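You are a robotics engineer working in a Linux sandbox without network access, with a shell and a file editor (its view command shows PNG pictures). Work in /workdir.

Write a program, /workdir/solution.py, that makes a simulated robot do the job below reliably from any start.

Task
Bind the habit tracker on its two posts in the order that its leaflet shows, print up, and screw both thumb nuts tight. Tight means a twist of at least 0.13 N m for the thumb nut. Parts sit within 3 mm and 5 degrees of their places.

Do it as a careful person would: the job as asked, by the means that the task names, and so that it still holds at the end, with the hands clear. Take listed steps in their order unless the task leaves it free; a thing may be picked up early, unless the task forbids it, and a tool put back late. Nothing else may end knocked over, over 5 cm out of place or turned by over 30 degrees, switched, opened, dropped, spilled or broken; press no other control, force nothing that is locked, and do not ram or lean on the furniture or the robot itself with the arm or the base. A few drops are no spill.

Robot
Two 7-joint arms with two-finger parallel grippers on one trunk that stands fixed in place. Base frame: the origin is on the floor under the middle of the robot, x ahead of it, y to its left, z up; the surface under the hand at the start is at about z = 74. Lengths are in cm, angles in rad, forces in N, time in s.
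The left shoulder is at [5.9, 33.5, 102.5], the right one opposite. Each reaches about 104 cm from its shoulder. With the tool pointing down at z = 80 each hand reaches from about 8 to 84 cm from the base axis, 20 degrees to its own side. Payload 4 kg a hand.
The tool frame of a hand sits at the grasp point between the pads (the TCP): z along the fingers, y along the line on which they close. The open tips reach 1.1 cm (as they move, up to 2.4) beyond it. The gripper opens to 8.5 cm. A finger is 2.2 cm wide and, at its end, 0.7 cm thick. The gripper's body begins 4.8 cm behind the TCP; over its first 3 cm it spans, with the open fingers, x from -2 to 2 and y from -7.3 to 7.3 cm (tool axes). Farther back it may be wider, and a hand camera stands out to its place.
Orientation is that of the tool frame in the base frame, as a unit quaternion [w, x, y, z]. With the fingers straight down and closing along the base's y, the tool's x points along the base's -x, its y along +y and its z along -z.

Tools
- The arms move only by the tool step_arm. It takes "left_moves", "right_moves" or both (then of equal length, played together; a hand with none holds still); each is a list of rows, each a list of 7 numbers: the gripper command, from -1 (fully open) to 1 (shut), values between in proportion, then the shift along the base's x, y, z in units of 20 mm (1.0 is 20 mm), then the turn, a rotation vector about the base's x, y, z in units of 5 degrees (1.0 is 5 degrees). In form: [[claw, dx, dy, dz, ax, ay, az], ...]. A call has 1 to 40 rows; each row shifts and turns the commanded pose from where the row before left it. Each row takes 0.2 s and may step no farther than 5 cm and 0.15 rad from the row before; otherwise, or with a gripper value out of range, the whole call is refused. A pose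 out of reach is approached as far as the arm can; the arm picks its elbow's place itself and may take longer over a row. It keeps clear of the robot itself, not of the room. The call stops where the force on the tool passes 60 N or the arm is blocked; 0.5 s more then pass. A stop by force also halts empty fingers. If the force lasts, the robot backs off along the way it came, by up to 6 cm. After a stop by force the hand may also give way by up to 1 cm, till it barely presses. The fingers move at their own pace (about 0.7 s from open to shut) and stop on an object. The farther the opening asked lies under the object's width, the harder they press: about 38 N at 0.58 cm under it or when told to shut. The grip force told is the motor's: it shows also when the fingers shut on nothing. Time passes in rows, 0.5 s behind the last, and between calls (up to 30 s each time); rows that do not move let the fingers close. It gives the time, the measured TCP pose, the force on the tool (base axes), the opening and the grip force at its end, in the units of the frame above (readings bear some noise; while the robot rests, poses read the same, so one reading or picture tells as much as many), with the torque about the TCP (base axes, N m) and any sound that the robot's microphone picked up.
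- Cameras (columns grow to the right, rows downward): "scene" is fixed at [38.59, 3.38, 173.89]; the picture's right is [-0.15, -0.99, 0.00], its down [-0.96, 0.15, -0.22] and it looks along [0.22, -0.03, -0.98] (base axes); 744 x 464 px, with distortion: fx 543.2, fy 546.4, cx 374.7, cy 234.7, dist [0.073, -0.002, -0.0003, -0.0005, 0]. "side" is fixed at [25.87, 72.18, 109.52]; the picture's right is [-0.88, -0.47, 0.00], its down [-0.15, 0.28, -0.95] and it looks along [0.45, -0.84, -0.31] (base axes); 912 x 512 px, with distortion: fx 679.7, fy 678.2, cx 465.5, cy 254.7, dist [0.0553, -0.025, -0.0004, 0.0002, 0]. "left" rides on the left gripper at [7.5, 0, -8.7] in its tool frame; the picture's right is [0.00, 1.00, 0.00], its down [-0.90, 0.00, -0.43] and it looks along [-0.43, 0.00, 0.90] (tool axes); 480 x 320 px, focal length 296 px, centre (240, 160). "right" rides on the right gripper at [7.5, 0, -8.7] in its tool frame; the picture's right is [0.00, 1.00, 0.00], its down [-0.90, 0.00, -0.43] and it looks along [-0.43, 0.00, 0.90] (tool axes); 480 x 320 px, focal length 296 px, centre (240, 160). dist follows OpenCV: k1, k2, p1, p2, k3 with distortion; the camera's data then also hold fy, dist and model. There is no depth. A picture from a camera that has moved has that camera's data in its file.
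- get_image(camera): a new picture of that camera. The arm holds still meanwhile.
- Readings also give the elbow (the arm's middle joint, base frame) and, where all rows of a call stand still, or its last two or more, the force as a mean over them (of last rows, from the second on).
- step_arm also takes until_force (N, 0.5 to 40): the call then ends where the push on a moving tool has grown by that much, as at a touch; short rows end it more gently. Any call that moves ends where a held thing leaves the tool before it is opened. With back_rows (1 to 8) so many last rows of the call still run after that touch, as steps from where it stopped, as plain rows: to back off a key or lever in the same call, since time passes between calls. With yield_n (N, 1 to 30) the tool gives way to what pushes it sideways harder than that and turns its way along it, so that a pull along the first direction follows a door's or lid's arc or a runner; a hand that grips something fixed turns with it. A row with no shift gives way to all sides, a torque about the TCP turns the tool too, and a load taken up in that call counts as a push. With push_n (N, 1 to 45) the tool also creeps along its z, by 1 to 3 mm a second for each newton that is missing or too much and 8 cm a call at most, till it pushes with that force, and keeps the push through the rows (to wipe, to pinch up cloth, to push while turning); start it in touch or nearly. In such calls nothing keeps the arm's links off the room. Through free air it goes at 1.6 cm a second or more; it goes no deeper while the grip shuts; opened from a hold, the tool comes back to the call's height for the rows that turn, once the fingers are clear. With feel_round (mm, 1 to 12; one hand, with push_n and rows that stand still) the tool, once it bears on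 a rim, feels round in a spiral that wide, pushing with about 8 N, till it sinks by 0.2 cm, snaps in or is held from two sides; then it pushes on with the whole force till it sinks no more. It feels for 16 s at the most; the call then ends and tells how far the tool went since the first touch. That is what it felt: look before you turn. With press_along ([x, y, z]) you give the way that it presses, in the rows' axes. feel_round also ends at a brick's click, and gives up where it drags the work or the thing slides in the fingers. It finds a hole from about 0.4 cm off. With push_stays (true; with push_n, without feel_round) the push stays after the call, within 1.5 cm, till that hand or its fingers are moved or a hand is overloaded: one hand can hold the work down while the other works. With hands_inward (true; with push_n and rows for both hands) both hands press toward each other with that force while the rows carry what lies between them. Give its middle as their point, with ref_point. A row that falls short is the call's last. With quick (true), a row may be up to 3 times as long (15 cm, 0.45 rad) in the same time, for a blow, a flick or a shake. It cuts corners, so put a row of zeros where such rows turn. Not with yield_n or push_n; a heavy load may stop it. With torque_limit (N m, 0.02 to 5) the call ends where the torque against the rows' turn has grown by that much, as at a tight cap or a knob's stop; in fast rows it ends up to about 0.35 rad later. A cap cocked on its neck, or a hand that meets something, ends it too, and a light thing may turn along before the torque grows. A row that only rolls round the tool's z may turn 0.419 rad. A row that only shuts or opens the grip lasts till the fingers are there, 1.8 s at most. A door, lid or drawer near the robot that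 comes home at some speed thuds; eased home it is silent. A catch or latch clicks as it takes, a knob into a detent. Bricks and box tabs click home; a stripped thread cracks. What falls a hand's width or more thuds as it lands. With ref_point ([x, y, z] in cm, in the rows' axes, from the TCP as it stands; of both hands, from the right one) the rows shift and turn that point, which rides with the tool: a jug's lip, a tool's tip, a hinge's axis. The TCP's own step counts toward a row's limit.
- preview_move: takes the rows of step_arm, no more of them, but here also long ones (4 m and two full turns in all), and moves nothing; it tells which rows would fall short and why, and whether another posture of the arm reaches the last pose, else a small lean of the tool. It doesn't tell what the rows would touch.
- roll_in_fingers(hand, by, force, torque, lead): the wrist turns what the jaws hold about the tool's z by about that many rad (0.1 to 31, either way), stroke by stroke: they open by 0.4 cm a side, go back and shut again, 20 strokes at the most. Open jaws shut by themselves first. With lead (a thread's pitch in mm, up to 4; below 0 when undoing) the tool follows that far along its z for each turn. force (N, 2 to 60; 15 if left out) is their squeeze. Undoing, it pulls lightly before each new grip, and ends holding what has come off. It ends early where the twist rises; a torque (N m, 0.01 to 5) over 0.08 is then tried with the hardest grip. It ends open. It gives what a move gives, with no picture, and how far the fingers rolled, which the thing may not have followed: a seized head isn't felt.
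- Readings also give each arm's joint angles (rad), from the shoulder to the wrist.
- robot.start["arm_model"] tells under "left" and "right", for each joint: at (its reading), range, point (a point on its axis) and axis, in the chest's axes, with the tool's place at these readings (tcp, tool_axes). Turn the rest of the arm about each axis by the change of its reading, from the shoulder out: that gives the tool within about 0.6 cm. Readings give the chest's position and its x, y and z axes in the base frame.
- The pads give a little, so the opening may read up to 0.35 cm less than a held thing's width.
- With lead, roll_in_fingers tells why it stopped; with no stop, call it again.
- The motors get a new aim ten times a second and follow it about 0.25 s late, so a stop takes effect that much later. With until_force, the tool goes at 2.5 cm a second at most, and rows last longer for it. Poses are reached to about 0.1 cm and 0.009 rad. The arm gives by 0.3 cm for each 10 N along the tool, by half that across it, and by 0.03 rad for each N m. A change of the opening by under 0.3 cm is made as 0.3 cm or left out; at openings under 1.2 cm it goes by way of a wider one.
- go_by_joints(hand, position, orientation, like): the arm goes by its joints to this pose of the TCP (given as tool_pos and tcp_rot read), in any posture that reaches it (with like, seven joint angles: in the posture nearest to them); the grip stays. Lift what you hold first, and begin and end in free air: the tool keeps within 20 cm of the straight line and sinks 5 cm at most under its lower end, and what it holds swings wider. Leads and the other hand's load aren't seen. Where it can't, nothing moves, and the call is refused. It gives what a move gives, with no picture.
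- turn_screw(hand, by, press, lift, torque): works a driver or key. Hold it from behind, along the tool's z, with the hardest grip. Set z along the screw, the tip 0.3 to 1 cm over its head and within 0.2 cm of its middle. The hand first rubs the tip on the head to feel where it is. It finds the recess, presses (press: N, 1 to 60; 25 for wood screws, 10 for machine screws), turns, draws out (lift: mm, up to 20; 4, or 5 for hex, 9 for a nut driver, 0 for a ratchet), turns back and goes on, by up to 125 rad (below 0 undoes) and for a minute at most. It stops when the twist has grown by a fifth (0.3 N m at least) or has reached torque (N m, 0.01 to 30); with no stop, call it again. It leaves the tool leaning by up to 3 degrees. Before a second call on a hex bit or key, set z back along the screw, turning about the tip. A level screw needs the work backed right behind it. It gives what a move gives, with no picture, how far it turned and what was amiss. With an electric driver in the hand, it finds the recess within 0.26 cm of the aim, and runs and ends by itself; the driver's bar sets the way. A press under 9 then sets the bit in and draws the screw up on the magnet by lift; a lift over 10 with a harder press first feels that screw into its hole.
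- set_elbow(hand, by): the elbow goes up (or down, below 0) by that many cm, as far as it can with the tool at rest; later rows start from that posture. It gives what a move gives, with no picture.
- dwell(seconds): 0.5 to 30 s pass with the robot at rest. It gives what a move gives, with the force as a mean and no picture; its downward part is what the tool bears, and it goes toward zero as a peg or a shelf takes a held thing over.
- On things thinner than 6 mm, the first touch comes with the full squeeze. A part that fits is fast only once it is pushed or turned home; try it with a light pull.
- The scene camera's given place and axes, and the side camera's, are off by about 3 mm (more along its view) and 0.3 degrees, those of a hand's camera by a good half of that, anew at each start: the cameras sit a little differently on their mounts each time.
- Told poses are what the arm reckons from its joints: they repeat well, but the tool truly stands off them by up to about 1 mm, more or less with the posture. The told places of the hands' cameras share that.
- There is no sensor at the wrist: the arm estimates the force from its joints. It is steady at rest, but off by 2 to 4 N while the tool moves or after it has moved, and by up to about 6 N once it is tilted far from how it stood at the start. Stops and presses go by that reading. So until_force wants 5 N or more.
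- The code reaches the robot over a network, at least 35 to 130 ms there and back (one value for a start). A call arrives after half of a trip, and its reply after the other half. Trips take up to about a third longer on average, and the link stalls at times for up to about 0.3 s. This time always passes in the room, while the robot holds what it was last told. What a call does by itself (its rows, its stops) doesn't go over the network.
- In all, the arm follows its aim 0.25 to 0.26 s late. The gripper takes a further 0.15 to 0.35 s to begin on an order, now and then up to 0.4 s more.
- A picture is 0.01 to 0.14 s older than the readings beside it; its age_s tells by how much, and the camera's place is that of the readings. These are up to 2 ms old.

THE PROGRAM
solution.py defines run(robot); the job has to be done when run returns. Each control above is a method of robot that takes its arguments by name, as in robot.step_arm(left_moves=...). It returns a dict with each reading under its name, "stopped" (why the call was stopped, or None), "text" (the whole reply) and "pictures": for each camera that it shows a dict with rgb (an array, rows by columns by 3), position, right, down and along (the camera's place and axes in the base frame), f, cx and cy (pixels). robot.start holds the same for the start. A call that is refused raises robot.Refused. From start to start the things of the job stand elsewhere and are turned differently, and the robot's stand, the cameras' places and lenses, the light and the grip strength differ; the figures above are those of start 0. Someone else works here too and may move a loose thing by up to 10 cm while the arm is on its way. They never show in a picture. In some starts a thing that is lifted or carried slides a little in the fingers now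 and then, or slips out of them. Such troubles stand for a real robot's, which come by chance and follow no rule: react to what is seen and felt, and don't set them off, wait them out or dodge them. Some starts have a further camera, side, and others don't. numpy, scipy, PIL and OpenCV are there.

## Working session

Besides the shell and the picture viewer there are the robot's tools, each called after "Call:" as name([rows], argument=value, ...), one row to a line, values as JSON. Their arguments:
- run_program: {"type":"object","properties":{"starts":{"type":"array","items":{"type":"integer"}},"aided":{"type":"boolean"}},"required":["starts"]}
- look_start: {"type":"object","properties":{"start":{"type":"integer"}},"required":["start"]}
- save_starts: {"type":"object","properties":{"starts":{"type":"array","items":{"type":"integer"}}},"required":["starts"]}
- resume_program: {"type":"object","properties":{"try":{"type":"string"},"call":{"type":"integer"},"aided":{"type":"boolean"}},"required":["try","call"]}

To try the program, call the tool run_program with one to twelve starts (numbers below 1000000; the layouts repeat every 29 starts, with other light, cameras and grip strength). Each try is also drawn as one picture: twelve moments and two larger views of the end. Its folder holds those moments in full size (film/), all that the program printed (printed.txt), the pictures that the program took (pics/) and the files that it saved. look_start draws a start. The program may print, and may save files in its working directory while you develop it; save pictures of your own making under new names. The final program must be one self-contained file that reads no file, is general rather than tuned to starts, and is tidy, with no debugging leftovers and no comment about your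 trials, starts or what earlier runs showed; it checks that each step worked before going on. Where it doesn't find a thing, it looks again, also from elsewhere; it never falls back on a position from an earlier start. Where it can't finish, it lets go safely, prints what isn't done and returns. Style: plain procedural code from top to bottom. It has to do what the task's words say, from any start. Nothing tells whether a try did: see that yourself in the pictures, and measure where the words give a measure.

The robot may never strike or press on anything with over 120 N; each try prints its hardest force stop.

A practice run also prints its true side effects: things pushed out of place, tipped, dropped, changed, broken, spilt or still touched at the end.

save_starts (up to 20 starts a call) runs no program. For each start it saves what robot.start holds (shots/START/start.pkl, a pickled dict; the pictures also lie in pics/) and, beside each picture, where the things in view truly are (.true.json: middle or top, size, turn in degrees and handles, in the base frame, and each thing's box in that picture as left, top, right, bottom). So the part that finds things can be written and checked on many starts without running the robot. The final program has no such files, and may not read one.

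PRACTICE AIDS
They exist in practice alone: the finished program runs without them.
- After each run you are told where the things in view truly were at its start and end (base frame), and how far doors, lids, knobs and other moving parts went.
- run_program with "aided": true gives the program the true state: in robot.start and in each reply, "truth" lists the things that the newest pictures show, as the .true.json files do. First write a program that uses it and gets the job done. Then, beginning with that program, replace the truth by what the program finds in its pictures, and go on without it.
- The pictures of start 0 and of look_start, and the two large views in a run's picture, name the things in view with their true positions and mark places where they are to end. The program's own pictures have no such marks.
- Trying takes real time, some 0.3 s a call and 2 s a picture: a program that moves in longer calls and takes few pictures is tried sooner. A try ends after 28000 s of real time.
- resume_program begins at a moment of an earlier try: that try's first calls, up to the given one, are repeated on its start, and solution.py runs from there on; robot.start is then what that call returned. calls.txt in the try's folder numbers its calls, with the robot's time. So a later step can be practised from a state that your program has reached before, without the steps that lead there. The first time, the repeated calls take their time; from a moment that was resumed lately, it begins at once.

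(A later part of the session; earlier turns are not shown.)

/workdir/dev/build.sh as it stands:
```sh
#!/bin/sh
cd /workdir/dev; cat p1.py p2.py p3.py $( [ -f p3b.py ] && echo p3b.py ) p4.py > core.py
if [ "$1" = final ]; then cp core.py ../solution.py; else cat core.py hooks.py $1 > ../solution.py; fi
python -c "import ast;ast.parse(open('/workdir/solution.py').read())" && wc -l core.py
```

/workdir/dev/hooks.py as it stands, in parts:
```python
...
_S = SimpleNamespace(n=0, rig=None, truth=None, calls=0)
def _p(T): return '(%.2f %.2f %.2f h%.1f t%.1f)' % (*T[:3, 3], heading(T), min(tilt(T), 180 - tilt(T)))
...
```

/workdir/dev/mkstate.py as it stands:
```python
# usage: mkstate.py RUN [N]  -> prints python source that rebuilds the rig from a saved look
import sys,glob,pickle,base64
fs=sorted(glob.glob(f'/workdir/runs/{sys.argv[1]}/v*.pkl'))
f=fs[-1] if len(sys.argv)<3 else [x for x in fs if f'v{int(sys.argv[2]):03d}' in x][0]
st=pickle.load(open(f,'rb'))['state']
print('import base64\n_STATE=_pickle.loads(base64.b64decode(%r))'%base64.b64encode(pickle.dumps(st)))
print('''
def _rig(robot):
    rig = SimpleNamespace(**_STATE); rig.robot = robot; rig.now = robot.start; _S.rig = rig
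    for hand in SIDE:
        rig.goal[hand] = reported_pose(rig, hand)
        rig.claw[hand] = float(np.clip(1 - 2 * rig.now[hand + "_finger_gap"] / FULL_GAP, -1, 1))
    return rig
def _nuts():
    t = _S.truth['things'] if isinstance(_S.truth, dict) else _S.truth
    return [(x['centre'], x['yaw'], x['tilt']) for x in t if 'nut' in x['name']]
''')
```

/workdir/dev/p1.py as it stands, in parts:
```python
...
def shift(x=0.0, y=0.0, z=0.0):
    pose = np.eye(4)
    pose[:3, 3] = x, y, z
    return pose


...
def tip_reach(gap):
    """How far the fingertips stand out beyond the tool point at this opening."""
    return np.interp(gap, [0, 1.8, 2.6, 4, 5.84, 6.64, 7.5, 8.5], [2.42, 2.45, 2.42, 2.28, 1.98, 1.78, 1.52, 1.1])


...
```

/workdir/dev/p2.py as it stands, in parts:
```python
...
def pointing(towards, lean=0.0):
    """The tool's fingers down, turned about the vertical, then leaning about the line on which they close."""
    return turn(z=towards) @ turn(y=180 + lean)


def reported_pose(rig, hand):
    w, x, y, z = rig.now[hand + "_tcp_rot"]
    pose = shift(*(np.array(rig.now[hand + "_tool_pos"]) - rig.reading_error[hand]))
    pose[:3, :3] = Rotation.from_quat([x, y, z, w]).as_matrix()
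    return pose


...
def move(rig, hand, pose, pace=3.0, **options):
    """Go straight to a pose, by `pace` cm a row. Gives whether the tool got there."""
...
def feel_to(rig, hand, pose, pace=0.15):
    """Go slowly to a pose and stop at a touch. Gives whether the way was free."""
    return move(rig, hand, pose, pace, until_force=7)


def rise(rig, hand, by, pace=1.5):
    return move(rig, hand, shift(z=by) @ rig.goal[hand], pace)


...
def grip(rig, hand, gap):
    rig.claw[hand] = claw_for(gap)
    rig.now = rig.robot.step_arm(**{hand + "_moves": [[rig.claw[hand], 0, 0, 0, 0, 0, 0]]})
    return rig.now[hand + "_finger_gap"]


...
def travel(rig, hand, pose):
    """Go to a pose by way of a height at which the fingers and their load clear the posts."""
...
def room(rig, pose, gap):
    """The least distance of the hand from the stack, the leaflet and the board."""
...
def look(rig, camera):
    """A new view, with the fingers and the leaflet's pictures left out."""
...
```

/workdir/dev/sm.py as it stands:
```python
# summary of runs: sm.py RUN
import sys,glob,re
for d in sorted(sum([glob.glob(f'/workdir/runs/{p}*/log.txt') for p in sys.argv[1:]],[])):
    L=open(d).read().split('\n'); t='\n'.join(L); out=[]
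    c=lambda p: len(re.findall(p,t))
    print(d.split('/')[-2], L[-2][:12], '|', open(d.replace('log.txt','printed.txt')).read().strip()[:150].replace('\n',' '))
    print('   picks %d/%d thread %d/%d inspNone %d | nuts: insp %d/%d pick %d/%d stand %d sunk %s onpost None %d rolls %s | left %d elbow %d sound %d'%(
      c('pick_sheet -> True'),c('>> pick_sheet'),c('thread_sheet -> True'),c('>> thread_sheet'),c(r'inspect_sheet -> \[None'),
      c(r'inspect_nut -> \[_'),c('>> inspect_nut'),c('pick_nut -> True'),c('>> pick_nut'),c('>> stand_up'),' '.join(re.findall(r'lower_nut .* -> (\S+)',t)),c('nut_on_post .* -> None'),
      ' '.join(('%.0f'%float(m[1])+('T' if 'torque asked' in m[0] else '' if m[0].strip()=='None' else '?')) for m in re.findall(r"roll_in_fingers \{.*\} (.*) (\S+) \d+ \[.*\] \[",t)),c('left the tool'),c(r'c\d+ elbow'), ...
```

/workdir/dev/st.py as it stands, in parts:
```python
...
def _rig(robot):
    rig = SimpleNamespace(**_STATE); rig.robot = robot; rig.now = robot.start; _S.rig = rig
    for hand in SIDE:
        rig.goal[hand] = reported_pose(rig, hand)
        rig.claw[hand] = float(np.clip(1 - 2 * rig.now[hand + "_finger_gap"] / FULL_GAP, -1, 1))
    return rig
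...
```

```bash
cd /workdir/dev; sed -i 's/>> stand_up/>> tip_nut/' sm.py; python sm.py 021; awk '/stack_sheet spine/{p=1} p' ../runs/021_start1042/log.txt | cut -c1-220 | head -120
```

```text
021_start1015  917.3 c387  | The habit tracker is bound and both thumb nuts are tight.
   picks 11/12 thread 10/11 inspNone 0 | nuts: insp 3/3 pick 2/3 stand 0 sunk 0.44 0.50 onpost None 0 rolls 17 16 6T 17 16 5T | left 1 elbow 5 sound 0
021_start1030  840.3 c345  | The habit tracker is bound and both thumb nuts are tight.
   picks 10/10 thread 10/10 inspNone 0 | nuts: insp 2/2 pick 2/2 stand 0 sunk 0.45 0.54 onpost None 0 rolls 17 16 5T 17 16 5T | left 0 elbow 4 sound 0
021_start1032  858.8 c343  | The habit tracker is bound and both thumb nuts are tight.
   picks 10/10 thread 10/10 inspNone 0 | nuts: insp 2/2 pick 2/2 stand 0 sunk 0.47 0.49 onpost None 0 rolls 17 16 5T 17 16 5T | left 0 elbow 4 sound 0
021_start1033  894.6 c347  | The habit tracker is bound and both thumb nuts are tight.
   picks 10/10 thread 10/10 inspNone 0 | nuts: insp 2/2 pick 2/2 stand 0 sunk 0.43 0.53 onpost None 0 rolls 17 16 6T 17 16 4T | left 0 elbow 4 sound 0
021_start1034  895.4 c378  | The habit tracker is bound and both thumb nuts are tight.
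   picks 11/11 thread 10/11 inspNone 0 | nuts: insp 3/4 pick 2/3 stand 0 sunk 0.44 0.51 onpost None 0 rolls 17 16 5T 17 16 6T | left 1 elbow 2 sound 0
021_start1035  848.5 c347  | The habit tracker is bound and both thumb nuts are tight.
   picks 10/10 thread 10/10 inspNone 0 | nuts: insp 2/2 pick 2/2 stand 0 sunk 0.46 0.52 onpost None 0 rolls 17 16 6T 17 16 5T | left 0 elbow 4 sound 0
021_start1036  852.7 c348  | The habit tracker is bound and both thumb nuts are tight.
   picks 10/10 thread 10/10 inspNone 0 | nuts: insp 2/2 pick 2/2 stand 0 sunk 0.44 0.51 onpost None 0 rolls 17 16 6T 17 16 6T | left 0 elbow 3 sound 0
021_start1037  870.6 c347  | The habit tracker is bound and both thumb nuts are tight.
   picks 10/10 thread 10/10 inspNone 0 | nuts: insp 2/2 pick 2/2 stand 0 sunk 0.45 0.51 onpost None 0 rolls 17 16 5T 17 16 4T | left 0 elbow 3 sound 0
021_start1038  885.9 c365  | The habit tracker is bound and both thumb nuts are tight.
   picks 11/11 thread 10/11 inspNone 0 | nuts: insp 2/2 pick 2/2 stand 0 sunk 0.43 0.52 onpost None 0 rolls 17 16 5T 17 16 5T | left 1 elbow 1 sound 0
021_start1039  853.4 c347  | The habit tracker is bound and both thumb nuts are tight.
   picks 10/10 thread 10/10 inspNone 0 | nuts: insp 2/2 pick 2/2 stand 0 sunk 0.41 0.48 onpost None 0 rolls 17 16 6T 17 16 5T | left 0 elbow 3 sound 0
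021_start1041  923.9 c374  | The habit tracker is bound and both thumb nuts are tight.
   picks 10/11 thread 10/10 inspNone 0 | nuts: insp 2/2 pick 2/2 stand 0 sunk 0.47 0.52 onpost None 0 rolls 17 16 5T 17 16 5T | left 0 elbow 6 sound 0
021_start1042  473.2 c333  | Stopped: the spine bar would not go onto the posts. Not done: stack the spine bar, tighten the first thumb nut, tighten the second thumb nut.
   picks 10/19 thread 9/10 inspNone 0 | nuts: insp 0/0 pick 0/0 stand 0 sunk  onpost None 0 rolls  | left 1 elbow 2 sound 0
 332.3 c229 >> stack_sheet spine bar
 332.3 c229 >> inspect_sheet spine bar (58.10 -2.81 75.63 h0.5 t0.0)
 332.3 c229    plan_sheet spine bar (58.10 -2.81 75.63 h0.5 t0.0) -> [right (-0.00 0.40 1.53 h90.0 t0.0)]
 334.1 c231    look 57 right (58.08 -3.59 90.86 h90.2 t0.0) 
 334.1 c231    spot_sheet spine bar [58.1, -2.81, 75.63] -> [(58.57 -2.40 75.63 h178.8 t0.0) 0.96]
 334.1 c231    measure_sheet spine bar (58.57 -2.40 75.63 h-1.2 t0.0) -> [(58.46 -2.32 75.72 h0.1 t0.3) 1.00]
 334.1 c231    inspect_sheet -> [right _ (58.46 -2.32 75.72 h0.1 t0.3)]
 334.1 c231    is_stacked right spine bar -> False
 334.1 c231    plan_sheet spine bar (58.46 -2.32 75.72 h0.1 t0.0) -> [right (-0.00 0.40 1.53 h90.0 t0.0)]
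 334.1 c231 >> pick_sheet spine bar (58.46 -2.32 75.72 h0.1 t0.3) right (-0.00 0.40 1.53 h90.0 t0.0)
 337.1 c234    look 58 right (58.52 -1.92 81.24 h90.2 t0.0) 
 337.1 c234    measure_sheet spine bar (58.46 -2.32 75.72 h0.1 t0.3) -> [(58.48 -2.33 75.77 h0.1 t0.4) 1.00]
 339.0 c235    grip right 2.50 -> 2.47
 344.3 c238    grip right 0.80 -> 1.60
 344.3 c238    pick_sheet -> True
 344.3 c238 >> thread_sheet right spine bar (-0.00 0.40 1.53 h90.0 t0.0)
 345.6 c240    look 59 right (58.46 -1.89 83.29 h90.2 t0.0) 
 345.6 c240    measure_sheet spine bar (58.46 -2.29 81.76 h0.2 t0.0) -> [(58.45 -2.34 81.79 h0.2 t0.0) 0.98]
 347.0 c241 !! move right to (69.98 -1.80 83.24 h89.9 t0.6) at (68.12 -1.91 83.21 h90.2 t0.5) row 4 (right hand): the held thing left the tool [0.0, 0.0, -0.7] gap 0.8 elbow [38.6, -11.68, 118.39]
 347.0 c241    thread_sheet -> False
 348.2 c242    grip right 2.60 -> 2.58
 350.3 c244    grip right 8.50 -> 8.51
 350.3 c244 >> inspect_sheet spine bar (68.11 -2.32 75.83 h0.2 t0.0)
 350.3 c244    plan_sheet spine bar (68.11 -2.32 75.83 h0.2 t0.0) -> [right (-0.00 0.40 1.53 h90.0 t0.0)]
 352.2 c246    look 60 right (68.16 -7.00 90.40 h90.3 t15.0) 
 352.2 c246    spot_sheet spine bar [68.11, -2.32, 75.83] -> [(63.52 -2.39 75.83 h179.2 t0.0) 1.00]
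 352.2 c246    measure_sheet spine bar (63.52 -2.39 75.83 h-0.8 t0.0) -> [(63.35 -2.40 75.14 h0.4 t10.3) 1.00]
 352.2 c246    inspect_sheet -> [right _ (63.35 -2.40 75.14 h0.4 t10.3)]
 352.2 c246    is_stacked right spine bar -> False
 352.2 c246    plan_sheet spine bar (63.35 -2.40 75.14 h0.4 t10.3) -> [right (-0.00 -0.60 1.53 h90.0 t0.0)]
 352.2 c246 >> pick_sheet spine bar (63.35 -2.40 75.14 h0.4 t10.3) right (-0.00 -0.60 1.53 h90.0 t0.0)
 356.3 c249    look 61 right (63.07 -3.03 80.64 h90.1 t10.2) 
 356.3 c249    measure_sheet spine bar (63.35 -2.40 75.14 h0.4 t10.3) -> [(63.39 -2.49 75.08 h0.1 t10.5) 1.00]
 358.2 c250    grip right 2.50 -> 2.51
 359.5 c251 !! move right to (62.84 -3.09 78.06 h90.1 t10.5) at (63.10 -3.06 80.45 h89.9 t10.5) row 3 (right hand): TOUCH [-0.3, 0.6, 0.1] gap 2.51 elbow [30.5, -8.58, 126.39]
 359.5 c251    pick_sheet -> False
 359.5 c251 >> inspect_sheet spine bar (63.39 -2.49 75.08 h0.1 t10.5)
 359.5 c251    plan_sheet spine bar (63.39 -2.49 75.08 h0.1 t0.0) -> [right (-0.00 0.40 1.53 h90.0 t0.0)]
 362.0 c253    grip right 8.50 -> 8.47
 364.0 c256    look 62 right (63.31 -3.21 90.34 h90.7 t0.7) 
 364.0 c256    spot_sheet spine bar [63.39, -2.49, 75.08] -> [(63.49 -2.47 75.08 h-0.0 t0.0) 1.00]
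 364.0 c256    measure_sheet spine bar (63.49 -2.47 75.08 h-0.0 t0.0) -> [(63.35 -2.45 74.82 h0.5 t9.7) 1.00]
 364.0 c256    inspect_sheet -> [right _ (63.35 -2.45 74.82 h0.5 t9.7)]
 364.0 c256    is_stacked right spine bar -> False
 364.0 c256    plan_sheet spine bar (63.35 -2.45 74.82 h0.5 t9.7) -> [right (-0.00 -1.40 1.53 h90.0 t0.0)]
 364.0 c256 >> pick_sheet spine bar (63.35 -2.45 74.82 h0.5 t9.7) right (-0.00 -1.40 1.53 h90.0 t0.0)
 367.3 c259    look 63 right (63.15 -3.78 80.27 h90.0 t9.9) 
 367.3 c259    measure_sheet spine bar (63.35 -2.45 74.82 h0.5 t9.7) -> [(63.38 -2.45 75.19 h0.1 t13.4) 1.00]
 369.2 c260    grip right 2.50 -> 2.55
 370.4 c261 !! move right to (62.68 -3.89 78.12 h90.2 t13.4) at (63.19 -3.74 80.48 h89.8 t11.3) row 3 (right hand): TOUCH [-1.0, 0.6, 1.6] gap 2.51 elbow [30.51, -8.91, 126.8]
 370.4 c261    pick_sheet -> False
 370.4 c261 >> inspect_sheet spine bar (63.38 -2.45 75.19 h0.1 t13.4)
 370.4 c261    plan_sheet spine bar (63.38 -2.45 75.19 h0.1 t0.0) -> [right (-0.00 0.40 1.53 h90.0 t0.0)]
 373.0 c263    grip right 8.50 -> 8.51
 375.8 c266    look 64 right (63.27 -3.22 90.35 h90.1 t0.0) 
 375.8 c266    spot_sheet spine bar [63.38, -2.45, 75.19] -> [(63.41 -2.35 75.19 h-0.6 t0.0) 1.00]
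 375.8 c266    measure_sheet spine bar (63.41 -2.35 75.19 h-0.6 t0.0) -> [(63.35 -2.41 75.06 h0.2 t12.1) 0.97]
 375.8 c266    inspect_sheet -> [right _ (63.35 -2.41 75.06 h0.2 t12.1)]
 375.8 c266    is_stacked right spine bar -> False
 375.8 c266    plan_sheet spine bar (63.35 -2.41 75.06 h0.2 t12.1) -> [right (0.00 -0.23 1.73 h90.0 t15.0)]
 375.8 c266 >> pick_sheet spine bar (63.35 -2.41 75.06 h0.2 t12.1) right (0.00 -0.23 1.73 h90.0 t15.0)
 379.0 c269    look 65 right (63.02 -2.62 80.76 h93.6 t18.9) 
 379.0 c269    measure_sheet spine bar (63.35 -2.41 75.06 h0.2 t12.1) -> [(63.39 -2.45 75.10 h0.1 t11.6) 1.00]
 380.9 c270    grip right 2.50 -> 2.43
 382.2 c271 !! move right to (62.74 -3.05 78.21 h93.1 t18.7) at (63.03 -2.61 80.64 h93.0 t18.6) row 4 (right hand): TOUCH [-2.2, 1.6, 1.4] gap 2.43 elbow [31.68, -12.71, 128.91]
 382.2 c271    pick_sheet -> False
 382.2 c271 >> inspect_sheet spine bar (63.39 -2.45 75.10 h0.1 t11.6)
 382.2 c271    plan_sheet spine bar (63.39 -2.45 75.10 h0.1 t0.0) -> [right (-0.00 0.40 1.53 h90.0 t0.0)]
 385.0 c273    grip right 8.50 -> 8.51
 387.1 c276    look 66 right (63.38 -3.35 90.30 h90.0 t0.4) 
 387.1 c276    spot_sheet spine bar [63.39, -2.45, 75.1] -> [(63.45 -2.45 75.10 h179.4 t0.0) 1.00]
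 387.1 c276    measure_sheet spine bar (63.45 -2.45 75.10 h-0.6 t0.0) -> [(63.34 -2.44 75.08 h0.1 t11.7) 0.98]
 387.1 c276    inspect_sheet -> [right _ (63.34 -2.44 75.08 h0.1 t11.7)]
 387.1 c276    is_stacked right spine bar -> False
 387.1 c276    plan_sheet spine bar (63.34 -2.44 75.08 h0.1 t11.7) -> [left (0.00 0.23 1.73 h-90.0 t15.0)]
 387.1 c276 >> pick_sheet spine bar (63.34 -2.44 75.08 h0.1 t11.7) left (0.00 0.23 1.73 h-90.0 t15.0)
 397.3 c280    look 67 left (62.82 -2.19 80.82 h-93.2 t19.0) 
 397.3 c280    measure_sheet spine bar (63.34 -2.44 75.08 h0.1 t11.7) -> [(63.24 -2.55 75.19 h0.1 t10.6) 1.00]
 398.9 c281    grip left 2.50 -> 2.51
 400.2 c282 !! move left to (62.65 -1.93 78.31 h-92.8 t18.4) at (62.84 -2.27 80.71 h-93.3 t19.4) row 3 (left hand): TOUCH [1.1, 1.9, 2.1] gap 2.51 elbow [32.09, 12.4, 128.3]
 400.2 c282    pick_sheet -> False
 400.2 c282 >> inspect_sheet spine bar (63.24 -2.55 75.19 h0.1 t10.6)
 400.2 c282    plan_sheet spine bar (63.24 -2.55 75.19 h0.1 t0.0) -> [right (-0.00 0.40 1.53 h90.0 t0.0)]
 408.2 c286    look 68 right (63.15 -3.27 90.34 h90.1 t0.0) 
 408.2 c286    spot_sheet spine bar [63.24, -2.55, 75.19] -> [(63.57 -2.43 75.19 h-0.0 t0.0) 1.00]
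 408.2 c286    measure_sheet spine bar (63.57 -2.43 75.19 h-0.0 t0.0) -> [(63.34 -2.43 75.12 h0.0 t11.2) 1.00]
 408.2 c286    inspect_sheet -> [right _ (63.34 -2.43 75.12 h0.0 t11.2)]
 408.2 c286    is_stacked right spine bar -> False
 408.2 c286    plan_sheet spine bar (63.34 -2.43 75.12 h0.0 t11.2) -> [right (0.00 0.67 1.73 h90.0 t15.0)]
 408.2 c286 >> pick_sheet spine bar (63.34 -2.43 75.12 h0.0 t11.2) right (0.00 0.67 1.73 h90.0 t15.0)
 411.6 c289    look 69 right (63.08 -1.79 80.87 h93.2 t18.8) 
 411.6 c289    measure_sheet spine bar (63.34 -2.43 75.12 h0.0 t11.2) -> [(63.40 -2.45 75.05 h0.1 t11.1) 1.00]
 413.6 c290    grip right 2.50 -> 2.51
 414.9 c291 !! move right to (62.79 -2.13 78.16 h92.9 t17.9) at (63.13 -1.77 80.62 h93.1 t18.9) row 4 (right hand): TOUCH [-0.8, 0.3, 0.7] gap 2.51 elbow [32.39, -13.8, 129.02]
 414.9 c291    pick_sheet -> False
 414.9 c291 >> inspect_sheet spine bar (63.40 -2.45 75.05 h0.1 t11.1)
 414.9 c291    plan_sheet spine bar (63.40 -2.45 75.05 h0.1 t0.0) -> [right (-0.00 0.40 1.53 h90.0 t0.0)]
 417.4 c293    grip right 8.50 -> 8.51
 419.5 c296    look 70 right (63.38 -3.32 90.28 h90.2 t0.4) 
 419.5 c296    spot_sheet spine bar [63.4, -2.45, 75.05] -> [(63.43 -2.53 75.05 h178.5 t0.0) 0.99]
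 419.5 c296    measure_sheet spine bar (63.43 -2.53 75.05 h-1.5 t0.0) -> [(63.35 -2.46 75.05 h0.3 t9.9) 0.99]
 419.5 c296    inspect_sheet -> [right _ (63.35 -2.46 75.05 h0.3 t9.9)]
 419.5 c296    is_stacked right spine bar -> False
 419.5 c296    plan_sheet spine bar (63.35 -2.46 75.05 h0.3 t9.9) -> [right (-0.00 0.40 1.53 h90.0 t0.0)]
 419.5 c296 >> pick_sheet spine bar (63.35 -2.46 75.05 h0.3 t9.9) right (-0.00 0.40 1.53 h90.0 t0.0)
 423.6 c299    look 71 right (63.06 -2.03 80.57 h90.0 t9.8) 
 423.6 c299    measure_sheet spine bar (63.35 -2.46 75.05 h0.3 t9.9) -> [(63.40 -2.48 75.06 h0.2 t10.1) 1.00]
 425.3 c300    grip right 2.50 -> 2.51
 426.5 c301 !! move right to (62.87 -2.07 78.04 h90.1 t10.1) at (63.07 -1.98 80.49 h89.9 t9.9) row 3 (right hand): TOUCH [-1.2, 0.2, 1.2] gap 2.51 elbow [31.69, -10.19, 126.72]
 426.5 c301    pick_sheet -> False
 426.5 c301 >> inspect_sheet spine bar (63.40 -2.48 75.06 h0.2 t10.1)
 426.5 c301    plan_sheet spine bar (63.40 -2.48 75.06 h0.2 t0.0) -> [right (-0.00 0.40 1.53 h90.0 t0.0)]
 429.1 c303    grip right 8.50 -> 8.51
 431.0 c306    look 72 right (63.38 -3.28 90.18 h90.5 t0.0) 
 431.0 c306    spot_sheet spine bar [63.4, -2.48, 75.06] -> [(63.53 -2.48 75.06 h-0.5 t0.0) 1.00]
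 431.0 c306    measure_sheet spine bar (63.53 -2.48 75.06 h-0.5 t0.0) -> [(63.37 -2.44 75.05 h0.2 t11.9) 1.00]
 431.0 c306    inspect_sheet -> [right _ (63.37 -2.44 75.05 h0.2 t11.9)]
 431.0 c306    is_stacked right spine bar -> False
 431.0 c306    plan_sheet spine bar (63.37 -2.44 75.05 h0.2 t11.9) -> [right (0.00 1.77 1.73 h90.0 t15.0)]
 431.0 c306 >> pick_sheet spine bar (63.37 -2.44 75.05 h0.2 t11.9) right (0.00 1.77 1.73 h90.0 t15.0)
```

```bash
cd /workdir/dev; cat vs.py | head -40; for s in 1015 1034 1038; do echo == $s; grep -B6 -A22 'left the tool' ../runs/021_start$s/log.txt | grep -v 'grip \|plan_sheet\|spot_sheet' | cut -c1-200; done
```

```text
# usage: vs.py RUN COLS SCALE N[:x,y,z,halfpx] ...
import sys,pickle,glob,cv2,numpy as np
from types import SimpleNamespace
import core
def load(run,n):
    f=glob.glob(f'/workdir/runs/{run}*/v{int(n):03d}_*.pkl')[0]; return loadf(f)
def loadf(f):
    r=pickle.load(open(f,'rb'))
    v=SimpleNamespace(**r['view']); v.rgb=r['rgb'].astype(np.float32); v.maps=core.colour_maps(v.rgb,v.gain)
    v.hidden=np.unpackbits(r['hidden'])[:v.rgb.shape[0]*v.rgb.shape[1]].reshape(v.rgb.shape[:2]).copy(); r['v']=v; r['f']=f
    return r
def mont(ims,cols):
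    while len(ims)%cols: ims.append(ims[0]*0)
    cv2.imwrite('/workdir/dev/m.png',np.vstack([np.hstack(ims[i:i+cols]) for i in range(0,len(ims),cols)]))
def crop(v,p,half,size,im=None):
    u=core.project(v,np.array(p,float)); k=size/(2*half)
    M=np.array([[k,0,size/2-k*u[0]],[0,k,size/2-k*u[1]]])
    return cv2.warpAffine((v.rgb if im is None else im).astype(np.uint8)[...,::-1],M,(size,size),flags=cv2.INTER_CUBIC),M
if __name__=='__main__':
    run=sys.argv[1]; cols=int(sys.argv[2]); sc=float(sys.argv[3]); ims=[]
    for a in sys.argv[4:]:
        n,*c=a.split(':'); rr=run
        if '/' in n: rr,n=n.split('/')
        r=load(rr,n)
        if c:
            c=list(map(float,c[0].split(','))); im=np.zeros((int(320*sc),int(480*sc),3),np.uint8); im[:,:int(320*sc)]=crop(r['v'],c[:3],c[3],int(320*sc))[0]
            if all(':' in x for x in sys.argv[4:]): im=im[:,:int(320*sc)].copy()
        else: im=cv2.resize(r['rgb'][...,::-1],(int(480*sc),int(320*sc)),interpolation=cv2.INTER_AREA if sc<1 else cv2.INTER_CUBIC)
        cv2.putText(im,n,(5,18),0,0.55,(0,0,255),2); ims.append(im)
    mont(ims,cols)
== 1015
 230.0 c154    pick_sheet -> True
 230.0 c154 >> thread_sheet right yellow tab card (-0.00 0.40 1.17 h90.0 t0.0)
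 231.3 c156    look 39 right (50.08 -23.04 82.93 h90.0 t0.3) 
 231.3 c156    measure_sheet yellow tab card (50.08 -23.45 81.76 h0.0 t0.3) -> [(50.07 -23.47 81.67 h0.1 t0.4) 0.97]
 234.3 c157 !! move right to (67.82 -1.98 82.92 h89.8 t0.7) at (67.80 -1.88 82.89 h90.0 t0.9) row 10 (right hand): the held thing left the tool [1.2, 0.3, -1.0] gap 4.69 elbow [39.1, -12.49, 118.4]
 234.3 c157    thread_sheet -> False
 237.2 c160 >> inspect_sheet yellow tab card (67.79 -2.30 75.88 h-0.0 t0.0)
 238.3 c162    look 40 right (67.74 -3.08 91.09 h90.1 t0.4) 
 238.3 c162    measure_sheet yellow tab card (65.94 -2.02 75.88 h-0.6 t0.0) -> [(66.10 -2.23 77.41 h-0.2 t0.8) 0.88]
 238.3 c162    measure_sheet yellow tab card (65.94 -2.02 75.88 h179.4 t0.0) -> [(66.08 -2.24 77.60 h179.8 t4.0) 0.76]
 238.3 c162    inspect_sheet -> [right _ (66.10 -2.23 77.41 h-0.2 t0.8)]
 238.3 c162    is_stacked right yellow tab card -> False
 238.3 c162 >> pick_sheet yellow tab card (66.10 -2.23 77.41 h-0.2 t0.8) right (-0.00 -0.60 1.17 h90.0 t0.0)
 242.1 c165    look 41 right (66.07 -2.81 82.56 h90.0 t0.0) 
 242.1 c165    measure_sheet yellow tab card (66.10 -2.23 77.41 h-0.2 t0.8) -> [(66.08 -2.21 77.39 h-0.2 t0.3) 0.88]
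 250.3 c169    pick_sheet -> False
 254.8 c172 >> inspect_sheet yellow tab card (66.08 -2.21 77.39 h-0.2 t0.3)
== 1034
  77.5 c52    pick_sheet -> True
  77.5 c52 >> thread_sheet left blue page block (0.00 0.11 0.98 h-90.0 t15.0)
  78.9 c54    look 14 left (67.78 13.83 83.17 h-89.7 t14.7) 
  78.9 c54    measure_sheet blue page block (67.78 13.72 82.19 h0.3 t0.4) -> [(67.80 13.66 82.09 h0.2 t0.9) 1.00]
  80.5 c55 !! move left to (67.87 -7.24 83.28 h-90.1 t15.0) at (67.81 1.21 83.20 h-90.3 t14.6) row 5 (left hand): the held thing left the tool [-0.1, 1.2, 0.8] gap 4.97 elbow [38.91, 16.7, 123.09]
  80.5 c55    thread_sheet -> False
  83.5 c58 >> inspect_sheet blue page block (67.82 1.10 75.80 h-0.2 t0.0)
  84.7 c60    look 15 left (67.81 5.82 90.33 h-90.1 t15.1) 
  84.7 c60    measure_sheet blue page block (67.20 5.48 75.80 h3.9 t0.0) -> [(67.28 5.24 76.37 h3.8 t6.7) 1.00]
  84.7 c60    inspect_sheet -> [left _ (67.28 5.24 76.37 h3.8 t6.7)]
  84.7 c60    is_stacked left blue page block -> False
  84.7 c60 >> pick_sheet blue page block (67.28 5.24 76.37 h3.8 t6.7) left (0.00 1.11 0.98 h-90.0 t15.0)
  87.7 c63    look 16 left (67.16 6.22 81.44 h-87.6 t13.8) 
  87.7 c63    measure_sheet blue page block (67.28 5.24 76.37 h3.8 t6.7) -> [(67.29 5.20 76.36 h3.7 t7.0) 1.00]
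  95.5 c67    pick_sheet -> True
  95.5 c67 >> thread_sheet left blue page block (0.00 1.11 0.98 h-90.0 t15.0)
  96.8 c69    look 17 left (67.12 6.23 83.30 h-87.9 t13.9) 
  96.8 c69    measure_sheet blue page block (67.31 5.18 82.27 h3.6 t7.3) -> [(67.37 5.16 81.98 h3.6 t5.2) 0.99]
  98.5 c71    look 18 left (67.80 -6.17 83.33 h-90.4 t15.6) 
  98.5 c71    measure_sheet blue page block (67.89 -7.33 82.06 h0.1 t0.0) -> [(67.89 -7.33 82.05 h0.2 t0.0) 1.00]
== 1038
 337.9 c232    look 58 right (58.58 -1.94 81.31 h90.5 t0.5) 
 337.9 c232    measure_sheet spine bar (58.52 -2.41 75.79 h0.2 t0.3) -> [(58.50 -2.45 75.76 h0.2 t0.5) 1.00]
 345.2 c236    pick_sheet -> True
 345.2 c236 >> thread_sheet right spine bar (-0.00 0.40 1.53 h90.0 t0.0)
 346.9 c237 !! move right to (58.50 -2.05 83.35 h90.2 t0.0) at (58.50 -2.13 83.42 h90.1 t0.1) row 5 (right hand): the held thing left the tool [1.1, 0.4, -0.6] gap 0.68 elbow [30.4, -9.1, 127.1]
 346.9 c237    thread_sheet -> False
 350.7 c240 >> inspect_sheet spine bar (58.50 -2.54 75.82 h0.1 t0.0)
 351.9 c242    look 59 right (58.54 -3.28 91.09 h90.1 t0.0) 
 351.9 c242    measure_sheet spine bar (58.50 -2.40 75.82 h-9.4 t0.0) -> [(58.33 -2.44 75.72 h-9.8 t1.9) 1.00]
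 351.9 c242    inspect_sheet -> [right _ (58.33 -2.44 75.72 h-9.8 t1.9)]
 351.9 c242    is_stacked right spine bar -> False
 351.9 c242 >> pick_sheet spine bar (58.33 -2.44 75.72 h-9.8 t1.9) right (-0.00 -0.60 1.53 h90.0 t0.0)
 354.9 c245    look 60 right (58.11 -3.05 81.26 h80.2 t0.6) 
 354.9 c245    measure_sheet spine bar (58.33 -2.44 75.72 h-9.8 t1.9) -> [(58.33 -2.49 75.73 h-9.7 t0.7) 1.00]
 362.4 c249    pick_sheet -> True
 362.4 c249 >> thread_sheet right spine bar (-0.00 -0.60 1.53 h90.0 t0.0)
 364.0 c251    look 61 right (58.31 -3.11 83.33 h80.1 t0.0) 
 364.0 c251    measure_sheet spine bar (58.41 -2.51 81.80 h-9.9 t0.0) -> [(58.42 -2.45 81.92 h-9.7 t0.0) 0.99]
 365.7 c253    look 62 right (69.93 -2.99 83.20 h89.6 t0.3) 
 365.7 c253    measure_sheet spine bar (69.92 -2.32 81.79 h-0.2 t0.0) -> [(69.92 -2.30 81.76 h-0.3 t0.5) 0.97]
```

```bash
cd /workdir/dev; python vs.py 021_start1042 2 1.5 60 61 62 67
```

```text
(no output)
```

View /workdir/dev/m.png

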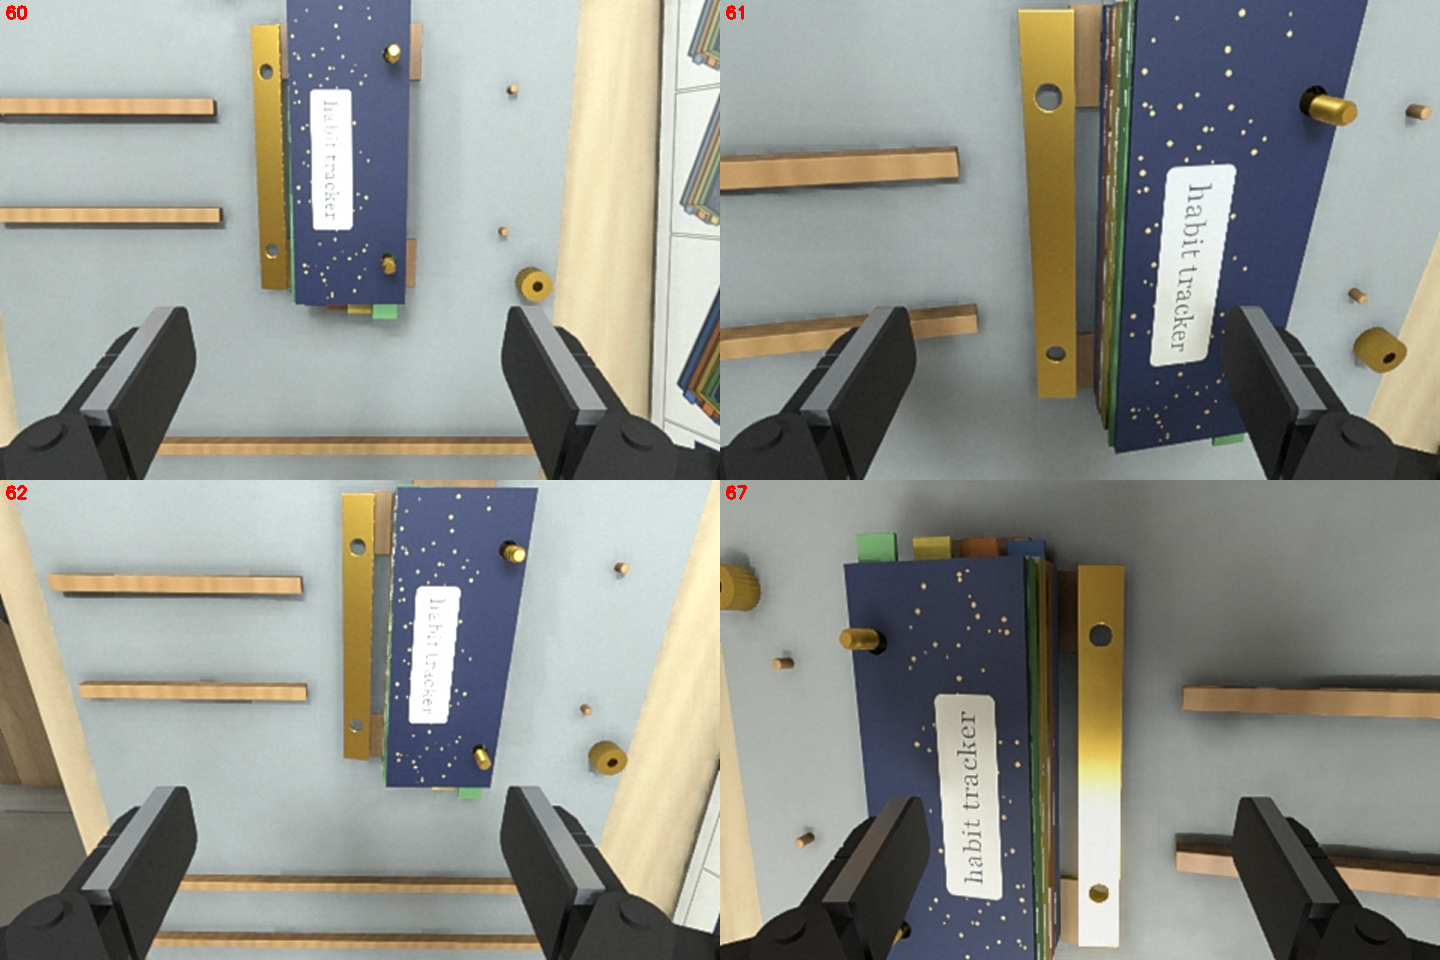

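```bash
cd /workdir/dev; f(){ grep -v 'plan_sheet\|spot_sheet' | cut -c1-200; }; awk '$2=="c165"{p=1} $2=="c200"{p=0} p' ../runs/021_start1015/log.txt | f | head -30; for s in 1015 1034; do echo == $s; grep -B12 -A16 'pick_nut -> False' ../runs/021_start$s/log.txt | f; done; echo == 1041;  grep -B8 -A10 'pick_sheet -> False' ../runs/021_start1041/log.txt | f
```

```text
 242.1 c165    look 41 right (66.07 -2.81 82.56 h90.0 t0.0) 
 242.1 c165    measure_sheet yellow tab card (66.10 -2.23 77.41 h-0.2 t0.8) -> [(66.08 -2.21 77.39 h-0.2 t0.3) 0.88]
 243.9 c166    grip right 6.70 -> 6.66
 250.3 c169    grip right 5.00 -> 4.62
 250.3 c169    pick_sheet -> False
 252.0 c170    grip right 6.80 -> 6.83
 254.8 c172    grip right 8.50 -> 8.53
 254.8 c172 >> inspect_sheet yellow tab card (66.08 -2.21 77.39 h-0.2 t0.3)
 255.9 c174    look 42 right (66.16 -3.01 92.76 h89.6 t0.3) 
 255.9 c174    measure_sheet yellow tab card (67.68 -2.27 77.39 h-0.1 t0.0) -> [(66.68 -2.11 77.74 h0.1 t8.4) 0.92]
 255.9 c174    measure_sheet yellow tab card (67.68 -2.27 77.39 h179.9 t0.0) -> [(67.04 -0.15 81.16 h-179.8 t0.9) 0.73]
 255.9 c174    inspect_sheet -> [right _ (66.68 -2.11 77.74 h0.1 t8.4)]
 255.9 c174    is_stacked right yellow tab card -> False
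 255.9 c174 >> pick_sheet yellow tab card (66.68 -2.11 77.74 h0.1 t8.4) right (0.00 -0.11 1.38 h90.0 t15.0)
 260.4 c177    look 43 right (66.82 -2.12 82.98 h87.8 t17.3) 
 260.4 c177    measure_sheet yellow tab card (66.68 -2.11 77.74 h0.1 t8.4) -> [(66.64 -2.13 77.39 h0.1 t0.4) 0.98]
 261.7 c178    grip right 6.70 -> 6.73
 267.8 c181    grip right 5.00 -> 5.81
 267.8 c181    pick_sheet -> True
 267.8 c181 >> thread_sheet right yellow tab card (0.00 -0.11 1.38 h90.0 t15.0)
 268.9 c183    look 44 right (66.69 -2.28 83.09 h90.1 t15.1) 
 268.9 c183    measure_sheet yellow tab card (66.69 -2.17 81.71 h0.1 t0.0) -> [(66.70 -1.95 81.17 h0.2 t0.7) 0.86]
 270.9 c185    look 45 right (67.75 -2.77 83.62 h89.8 t15.2) 
 270.9 c185    measure_sheet yellow tab card (67.79 -2.44 81.70 h-0.3 t0.8) -> [(67.78 -2.44 81.68 h-0.3 t0.9) 0.97]
 276.7 c188    thread_sheet -> True
 277.9 c189    grip right 6.80 -> 6.77
 280.2 c191    grip right 8.50 -> 8.53
 280.2 c192    look 46 right (67.76 -2.72 83.92 h90.2 t14.7) 
 280.2 c192    measure_sheet yellow tab card (67.80 -2.41 77.46 h-0.1 t0.0) -> [(67.82 -2.46 77.59 h0.3 t1.9) 0.88]
 280.2 c192    is_stacked right yellow tab card -> True
== 1015
 654.5 c329    look 79 right (69.36 -9.23 83.68 h67.6 t14.9) []
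 654.5 c329    measure_upright_nut [74.39, -6.21, 75.18] 3.00 -> [(73.61 -5.92 75.18 h0.0 t0.0) 0.89]
 655.9 c331    look 80 right (75.77 -11.89 83.68 h67.6 t14.9) []
 655.9 c331    measure_upright_nut [73.61, -5.92, 75.18] 1.60 -> [(73.56 -5.90 75.18 h0.0 t0.0) 0.89]
 655.9 c331    meeting_point [[73.61, -5.92, 75.18] [73.56, -5.9, 75.18]] -> [[73.6, -5.91, 75.34] 0.00]
 655.9 c331    inspect_nut -> [_ (73.60 -5.91 75.34 h0.0 t0.0)]
 655.9 c331    plan_nut 1 _ -> [right (73.21 -5.91 77.69 h-0.0 t15.0) (-0.38 -0.00 2.35 h0.0 t15.0)]
 655.9 c331 >> pick_nut right (73.60 -5.91 75.34 h0.0 t0.0) (73.21 -5.91 77.69 h-0.0 t15.0)
 660.1 c333    grip right 2.80 -> 2.86
 660.1 c334    look 81 right (73.25 -5.98 83.91 h-0.1 t15.4) []
 660.1 c334    measure_upright_nut [73.6, -5.91, 75.34] 0.80 -> [(73.65 -6.00 75.34 h0.0 t0.0) 0.87]
 666.5 c337    grip right 0.00 -> 1.80
 667.4 c338    pick_nut -> False
 668.6 c339    grip right 2.80 -> 2.79
 671.5 c341    grip right 8.50 -> 8.47
 671.5 c341 >> inspect_nut [73.6, -5.91, 75.34]
 673.9 c343    look 82 right (68.66 -8.95 83.89 h67.5 t15.0) []
 673.9 c343    measure_upright_nut [73.6, -5.91, 75.34] 3.00 -> [(73.70 -5.81 75.34 h0.0 t0.0) 0.89]
 675.2 c345    look 83 right (75.08 -11.58 83.94 h67.5 t14.7) []
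 675.2 c345    measure_upright_nut [73.7, -5.81, 75.34] 1.60 -> [(73.63 -5.91 75.34 h0.0 t0.0) 0.88]
 675.2 c345    meeting_point [[73.7, -5.81, 75.34] [73.63, -5.91, 75.34]] -> [[73.67, -5.86, 75.42] 0.06]
 675.2 c345    inspect_nut -> [_ (73.67 -5.86 75.42 h0.0 t0.0)]
 675.2 c345    plan_nut 1 _ -> [right (73.28 -5.86 77.77 h-0.0 t15.0) (-0.38 -0.00 2.35 h0.0 t15.0)]
 675.2 c345 >> pick_nut right (73.67 -5.86 75.42 h0.0 t0.0) (73.28 -5.86 77.77 h-0.0 t15.0)
 679.4 c347    grip right 2.80 -> 2.86
 679.4 c348    look 84 right (73.25 -5.84 83.91 h-0.1 t15.0) []
 679.4 c348    measure_upright_nut [73.67, -5.86, 75.42] 0.80 -> [(73.71 -5.90 75.42 h0.0 t0.0) 0.87]
 686.0 c351    grip right 0.00 -> 1.77
 686.9 c352    pick_nut -> True
== 1034
 628.8 c317    look 77 left (78.61 9.61 83.62 h-44.9 t14.8) []
 628.8 c317    measure_upright_nut [79.58, 3.75, 75.1] 3.00 -> [(78.85 3.58 75.10 h0.0 t0.0) 0.88]
 630.3 c319    look 78 left (73.65 4.70 83.59 h-44.8 t14.9) []
 630.3 c319    measure_upright_nut [78.85, 3.58, 75.1] 1.60 -> [(78.90 3.72 75.10 h0.0 t0.0) 0.94]
 630.3 c319    meeting_point [[78.85, 3.58, 75.1] [78.9, 3.72, 75.1]] -> [[78.89, 3.65, 75.46] 0.03]
 630.3 c319    inspect_nut -> [_ (78.89 3.65 75.46 h0.0 t0.0)]
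 630.3 c319    plan_nut 1 _ -> [left (78.52 3.75 77.81 h-15.0 t15.0) (-0.38 0.00 2.35 h-0.0 t15.0)]
 630.3 c319 >> pick_nut left (78.89 3.65 75.46 h0.0 t0.0) (78.52 3.75 77.81 h-15.0 t15.0)
 633.3 c321    grip left 2.80 -> 2.80
 633.3 c322    look 79 left (78.53 3.73 84.08 h-15.0 t15.2) []
 633.3 c322    measure_upright_nut [78.89, 3.65, 75.46] 0.80 -> [(78.88 3.61 75.46 h0.0 t0.0) 0.87]
 639.7 c325    grip left 0.00 -> 0.00
 639.7 c325    pick_nut -> False
 641.0 c326    grip left 2.80 -> 2.80
 644.2 c328    grip left 8.50 -> 8.50
 644.2 c328 >> inspect_nut [78.89, 3.65, 75.46]
 645.6 c330    look 80 left (78.08 9.41 84.04 h-44.9 t15.1) []
 645.6 c330    measure_upright_nut [78.89, 3.65, 75.46] 3.00 -> [(80.74 2.60 75.46 h0.0 t0.0) 0.14]
 645.6 c330    measure_lying_nut [78.89, 3.65, 75.46] 3.00 -> [(78.89 3.65 75.46 h0.0 t0.0) 0.00]
 645.6 c330    inspect_nut -> [None None]
 650.1 c332    look 81 scene  []
 650.1 c332 >> inspect_nut [71.78, 5.35, 75.1]
 654.2 c334    look 82 left (73.15 11.08 83.61 h-67.5 t14.6) []
 654.2 c334    measure_upright_nut [71.78, 5.35, 75.1] 3.00 -> [(71.06 5.14 75.10 h0.0 t0.0) 0.85]
 655.5 c336    look 83 left (66.62 8.45 83.60 h-67.5 t14.8) []
 655.5 c336    measure_upright_nut [71.06, 5.14, 75.1] 1.60 -> [(71.19 5.19 75.10 h0.0 t0.0) 0.95]
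 655.5 c336    meeting_point [[71.06, 5.14, 75.1] [71.19, 5.19, 75.1]] -> [[71.14, 5.17, 75.48] 0.00]
 655.5 c336    inspect_nut -> [_ (71.14 5.17 75.48 h0.0 t0.0)]
 655.5 c336    plan_nut 1 _ -> [left (70.87 5.44 77.83 h-45.0 t15.0) (-0.38 0.00 2.35 h-0.0 t15.0)]
== 1041
 391.6 c262    is_stacked left spine bar -> False
 391.6 c262 >> pick_sheet spine bar (59.95 -7.37 79.66 h-0.1 t8.0) right (-0.00 2.40 1.53 h90.0 t0.0)
 404.1 c265    look 66 right (59.99 -5.15 85.64 h89.8 t8.1) 
 404.1 c265    measure_sheet spine bar (59.95 -7.37 79.66 h-0.1 t8.0) -> [(59.94 -7.48 78.86 h0.3 t2.0) 0.92]
 405.8 c266    grip right 2.50 -> 2.55
 410.9 c268 !! move right to (59.93 -5.08 80.38 h90.3 t0.0) at (59.94 -5.12 80.93 h90.3 t0.2) row 10 (right hand): TOUCH [-1.9, -0.8, -0.7] gap 2.55 elbow [33.2, -11.8, 126.59]
 413.4 c270    grip right 0.80 -> 0.79
 413.4 c270    pick_sheet -> False
 414.5 c271    grip right 2.60 -> 2.60
 417.2 c273    grip right 8.50 -> 8.51
 417.2 c273 >> inspect_sheet spine bar (59.94 -7.48 78.86 h0.3 t2.0)
 419.3 c275    look 67 right (59.90 -8.25 93.93 h90.3 t0.2) 
 419.3 c275    measure_sheet spine bar (59.88 -7.66 78.86 h0.4 t0.0) -> [(59.98 -7.49 78.93 h-0.2 t1.5) 0.96]
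 419.3 c275    inspect_sheet -> [right _ (59.98 -7.49 78.93 h-0.2 t1.5)]
 419.3 c275    is_stacked right spine bar -> True
 419.3 c275    stack_sheet -> None
```

```bash
cd /workdir/dev; python mkstate.py 021_start1042 60 > st.py; cat st.py > x6.py; cat >> x6.py <<'EOF'
def _tr(name):
    return [(x['centre'], x['yaw'], x['tilt']) for x in _S.truth if name in x['name']]
def _test(robot):
    rig=_rig(robot); h='right'; rig.claw={'left':-1.0,'right':-1.0}; rig.load=None
    look(rig,h); print(_tr('spine'), _S.truth[0])
    grip(rig,h,0.0)
    spot=np.array([63.2,-2.4,75.2])
    for way,push in (((0,4,0),5),((0,-3,0),3),((-2.0,0,0),5),((0,-6,0),8)):
        tool=shift(*spot)@pointing(0,15)@shift(0.55,0,-tip_reach(0))
        if room(rig,tool,0)<room(rig,shift(*spot)@pointing(180,15)@shift(0.55,0,-tip_reach(0)),0): tool=shift(*spot)@pointing(180,15)@shift(0.55,0,-tip_reach(0))
        print('room',room(rig,tool,0), _p(tool))
        travel(rig,h,shift(z=5)@tool); feel_to(rig,h,shift(z=1)@tool,0.4); print(feel_to(rig,h,shift(z=-1)@tool), _p(rig.goal[h]), rig.now[h+'_force'])
        t=rig.now['time_s']
        print(move(rig,h,shift(*way)@rig.goal[h],0.3,push_n=push), rig.now['stopped'], _p(reported_pose(rig,h)), rig.now[h+'_force'], rig.now['time_s']-t)
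        rig.goal[h]=reported_pose(rig,h)
        rise(rig,h,5); look(rig,h); tr=_tr('spine'); print(way,push,tr,_tr('back'))
        spot=np.array(tr[0][0])+[-0.1,0,0.15]
EOF
./build.sh x6.py
```

```text
1488 core.py
```

Call:
resume_program(try="021_start1042", call=246, aided=true)

```text
start 1042: the program ran to its end; ended at 420 s after 36 calls; force stops 0; side effects: none; picture: runs/022_start1042/film.png
truly, at the start (base frame, cm): blue page block middle [67.8, 18.6, 75.9], turned -90.0 degrees; blue tab card middle [59.0, -23.8, 75.7], turned -90.0 degrees; orange page block middle [50.2, 18.6, 75.9], turned -90.0 degrees; orange tab card middle [76.6, -23.8, 75.7], turned -90.0 degrees; yellow page block middle [76.6, 18.6, 75.9], turned -90.0 degrees; yellow tab card middle [50.2, -23.8, 75.7], turned -90.0 degrees; green page block middle [59.0, 18.6, 75.9], turned -90.0 degrees; green tab card middle [67.8, -23.8, 75.7], turned -90.0 degrees; starry front cover middle [50.9, -2.4, 75.7], turned -90.0 degrees; spine bar middle [58.4, -2.4, 75.7], turned -90.0 degrees; thumb nut middle [61.2, 7.7, 75.4], turned 152.0 degrees; thumb nut middle [78.8, -9.5, 75.4], turned -55.0 degrees; binding project board middle [63.4, -2.4, 74.8], turned -90.0 degrees; tracker back cover middle [67.9, -2.4, 77.3], turned -90.0 degrees
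truly, at the end (base frame, cm): blue page block middle [67.8, -2.5, 75.4], turned -90.0 degrees; blue tab card middle [68.0, -2.8, 75.8], turned -90.0 degrees; orange page block middle [67.8, -2.5, 76.2], turned -90.0 degrees; orange tab card middle [67.9, -2.8, 76.6], turned -90.0 degrees; yellow page block middle [67.8, -2.5, 76.9], turned -90.0 degrees; yellow tab card middle [67.9, -2.7, 77.3], turned -90.0 degrees; green page block middle [67.9, -2.4, 77.7], turned -90.0 degrees; green tab card middle [67.8, -2.7, 78.1], turned -90.0 degrees; starry front cover middle [67.9, -2.3, 78.4], turned -90.0 degrees; spine bar middle [63.4, -5.3, 75.1], turned -90.0 degrees; thumb nut middle [61.2, 7.7, 75.4], turned 152.0 degrees; thumb nut middle [78.8, -9.5, 75.4], turned -55.0 degrees; binding project board middle [63.4, -2.4, 74.8], turned -90.0 degrees; tracker back cover middle [67.9, -2.4, 77.3], turned -90.0 degrees; binding leaflet middle [96.4, -9.6, 87.3], turned -84.0 degrees
[([63.3, -2.5, 75.1], -90.0, 11)] {'name': 'blue page block', 'centre': [67.8, -2.5, 75.4], 'size': [14.8, 5.8, 0.6], 'yaw': -90.0, 'tilt': 0, 'foot_top_z': [75.1, 75.7]}
room 0.16066437506003695 (63.10 -2.40 77.68 h-0.0 t15.0)
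False (63.06 -2.45 77.65 h-0.1 t14.8) [-0.2, 1.2, 0.9]
True None (63.10 1.63 77.61 h0.1 t14.9) [-1.0, -2.2, 4.6] 3.3999999999999773
(0, 4, 0) 5 [([63.4, -2.3, 75.1], -90.0, 12)] [([67.9, -2.4, 77.3], -90.0, 0)]
room 0.06633542876997467 (63.40 -2.30 77.73 h180.0 t15.0)
False (63.43 -2.34 77.87 h179.9 t14.9) [0.3, -1.0, 0.9]
True None (63.38 -5.26 77.87 h179.9 t14.9) [-0.8, 1.1, 1.2] 2.5
(0, -3, 0) 3 [([63.3, -4.9, 75.1], -90.0, 11)] [([67.9, -2.4, 77.3], -90.0, 0)]
room 0.1597674859908409 (63.10 -4.90 77.73 h-0.0 t15.0)
False (63.21 -4.85 77.61 h0.1 t14.9) [-1.9, 0.6, 0.7]
True None (61.70 -4.92 77.29 h-0.0 t15.5) [3.5, 1.7, 3.7] 1.8999999999999773
(-2.0, 0, 0) 5 [([63.3, -4.9, 75.1], -90.0, 11)] [([67.9, -2.4, 77.3], -90.0, 0)]
room 0.1597674859908409 (63.10 -4.90 77.73 h-0.0 t15.0)
False (63.16 -4.88 77.64 h0.0 t15.1) [-1.5, 0.8, 0.4]
True None (63.29 -10.50 77.64 h0.2 t15.2) [-1.1, 4.0, 8.1] 4.600000000000023
(0, -6, 0) 8 [([63.4, -5.3, 75.1], -90.0, 12)] [([67.9, -2.4, 77.3], -90.0, 0)]
```

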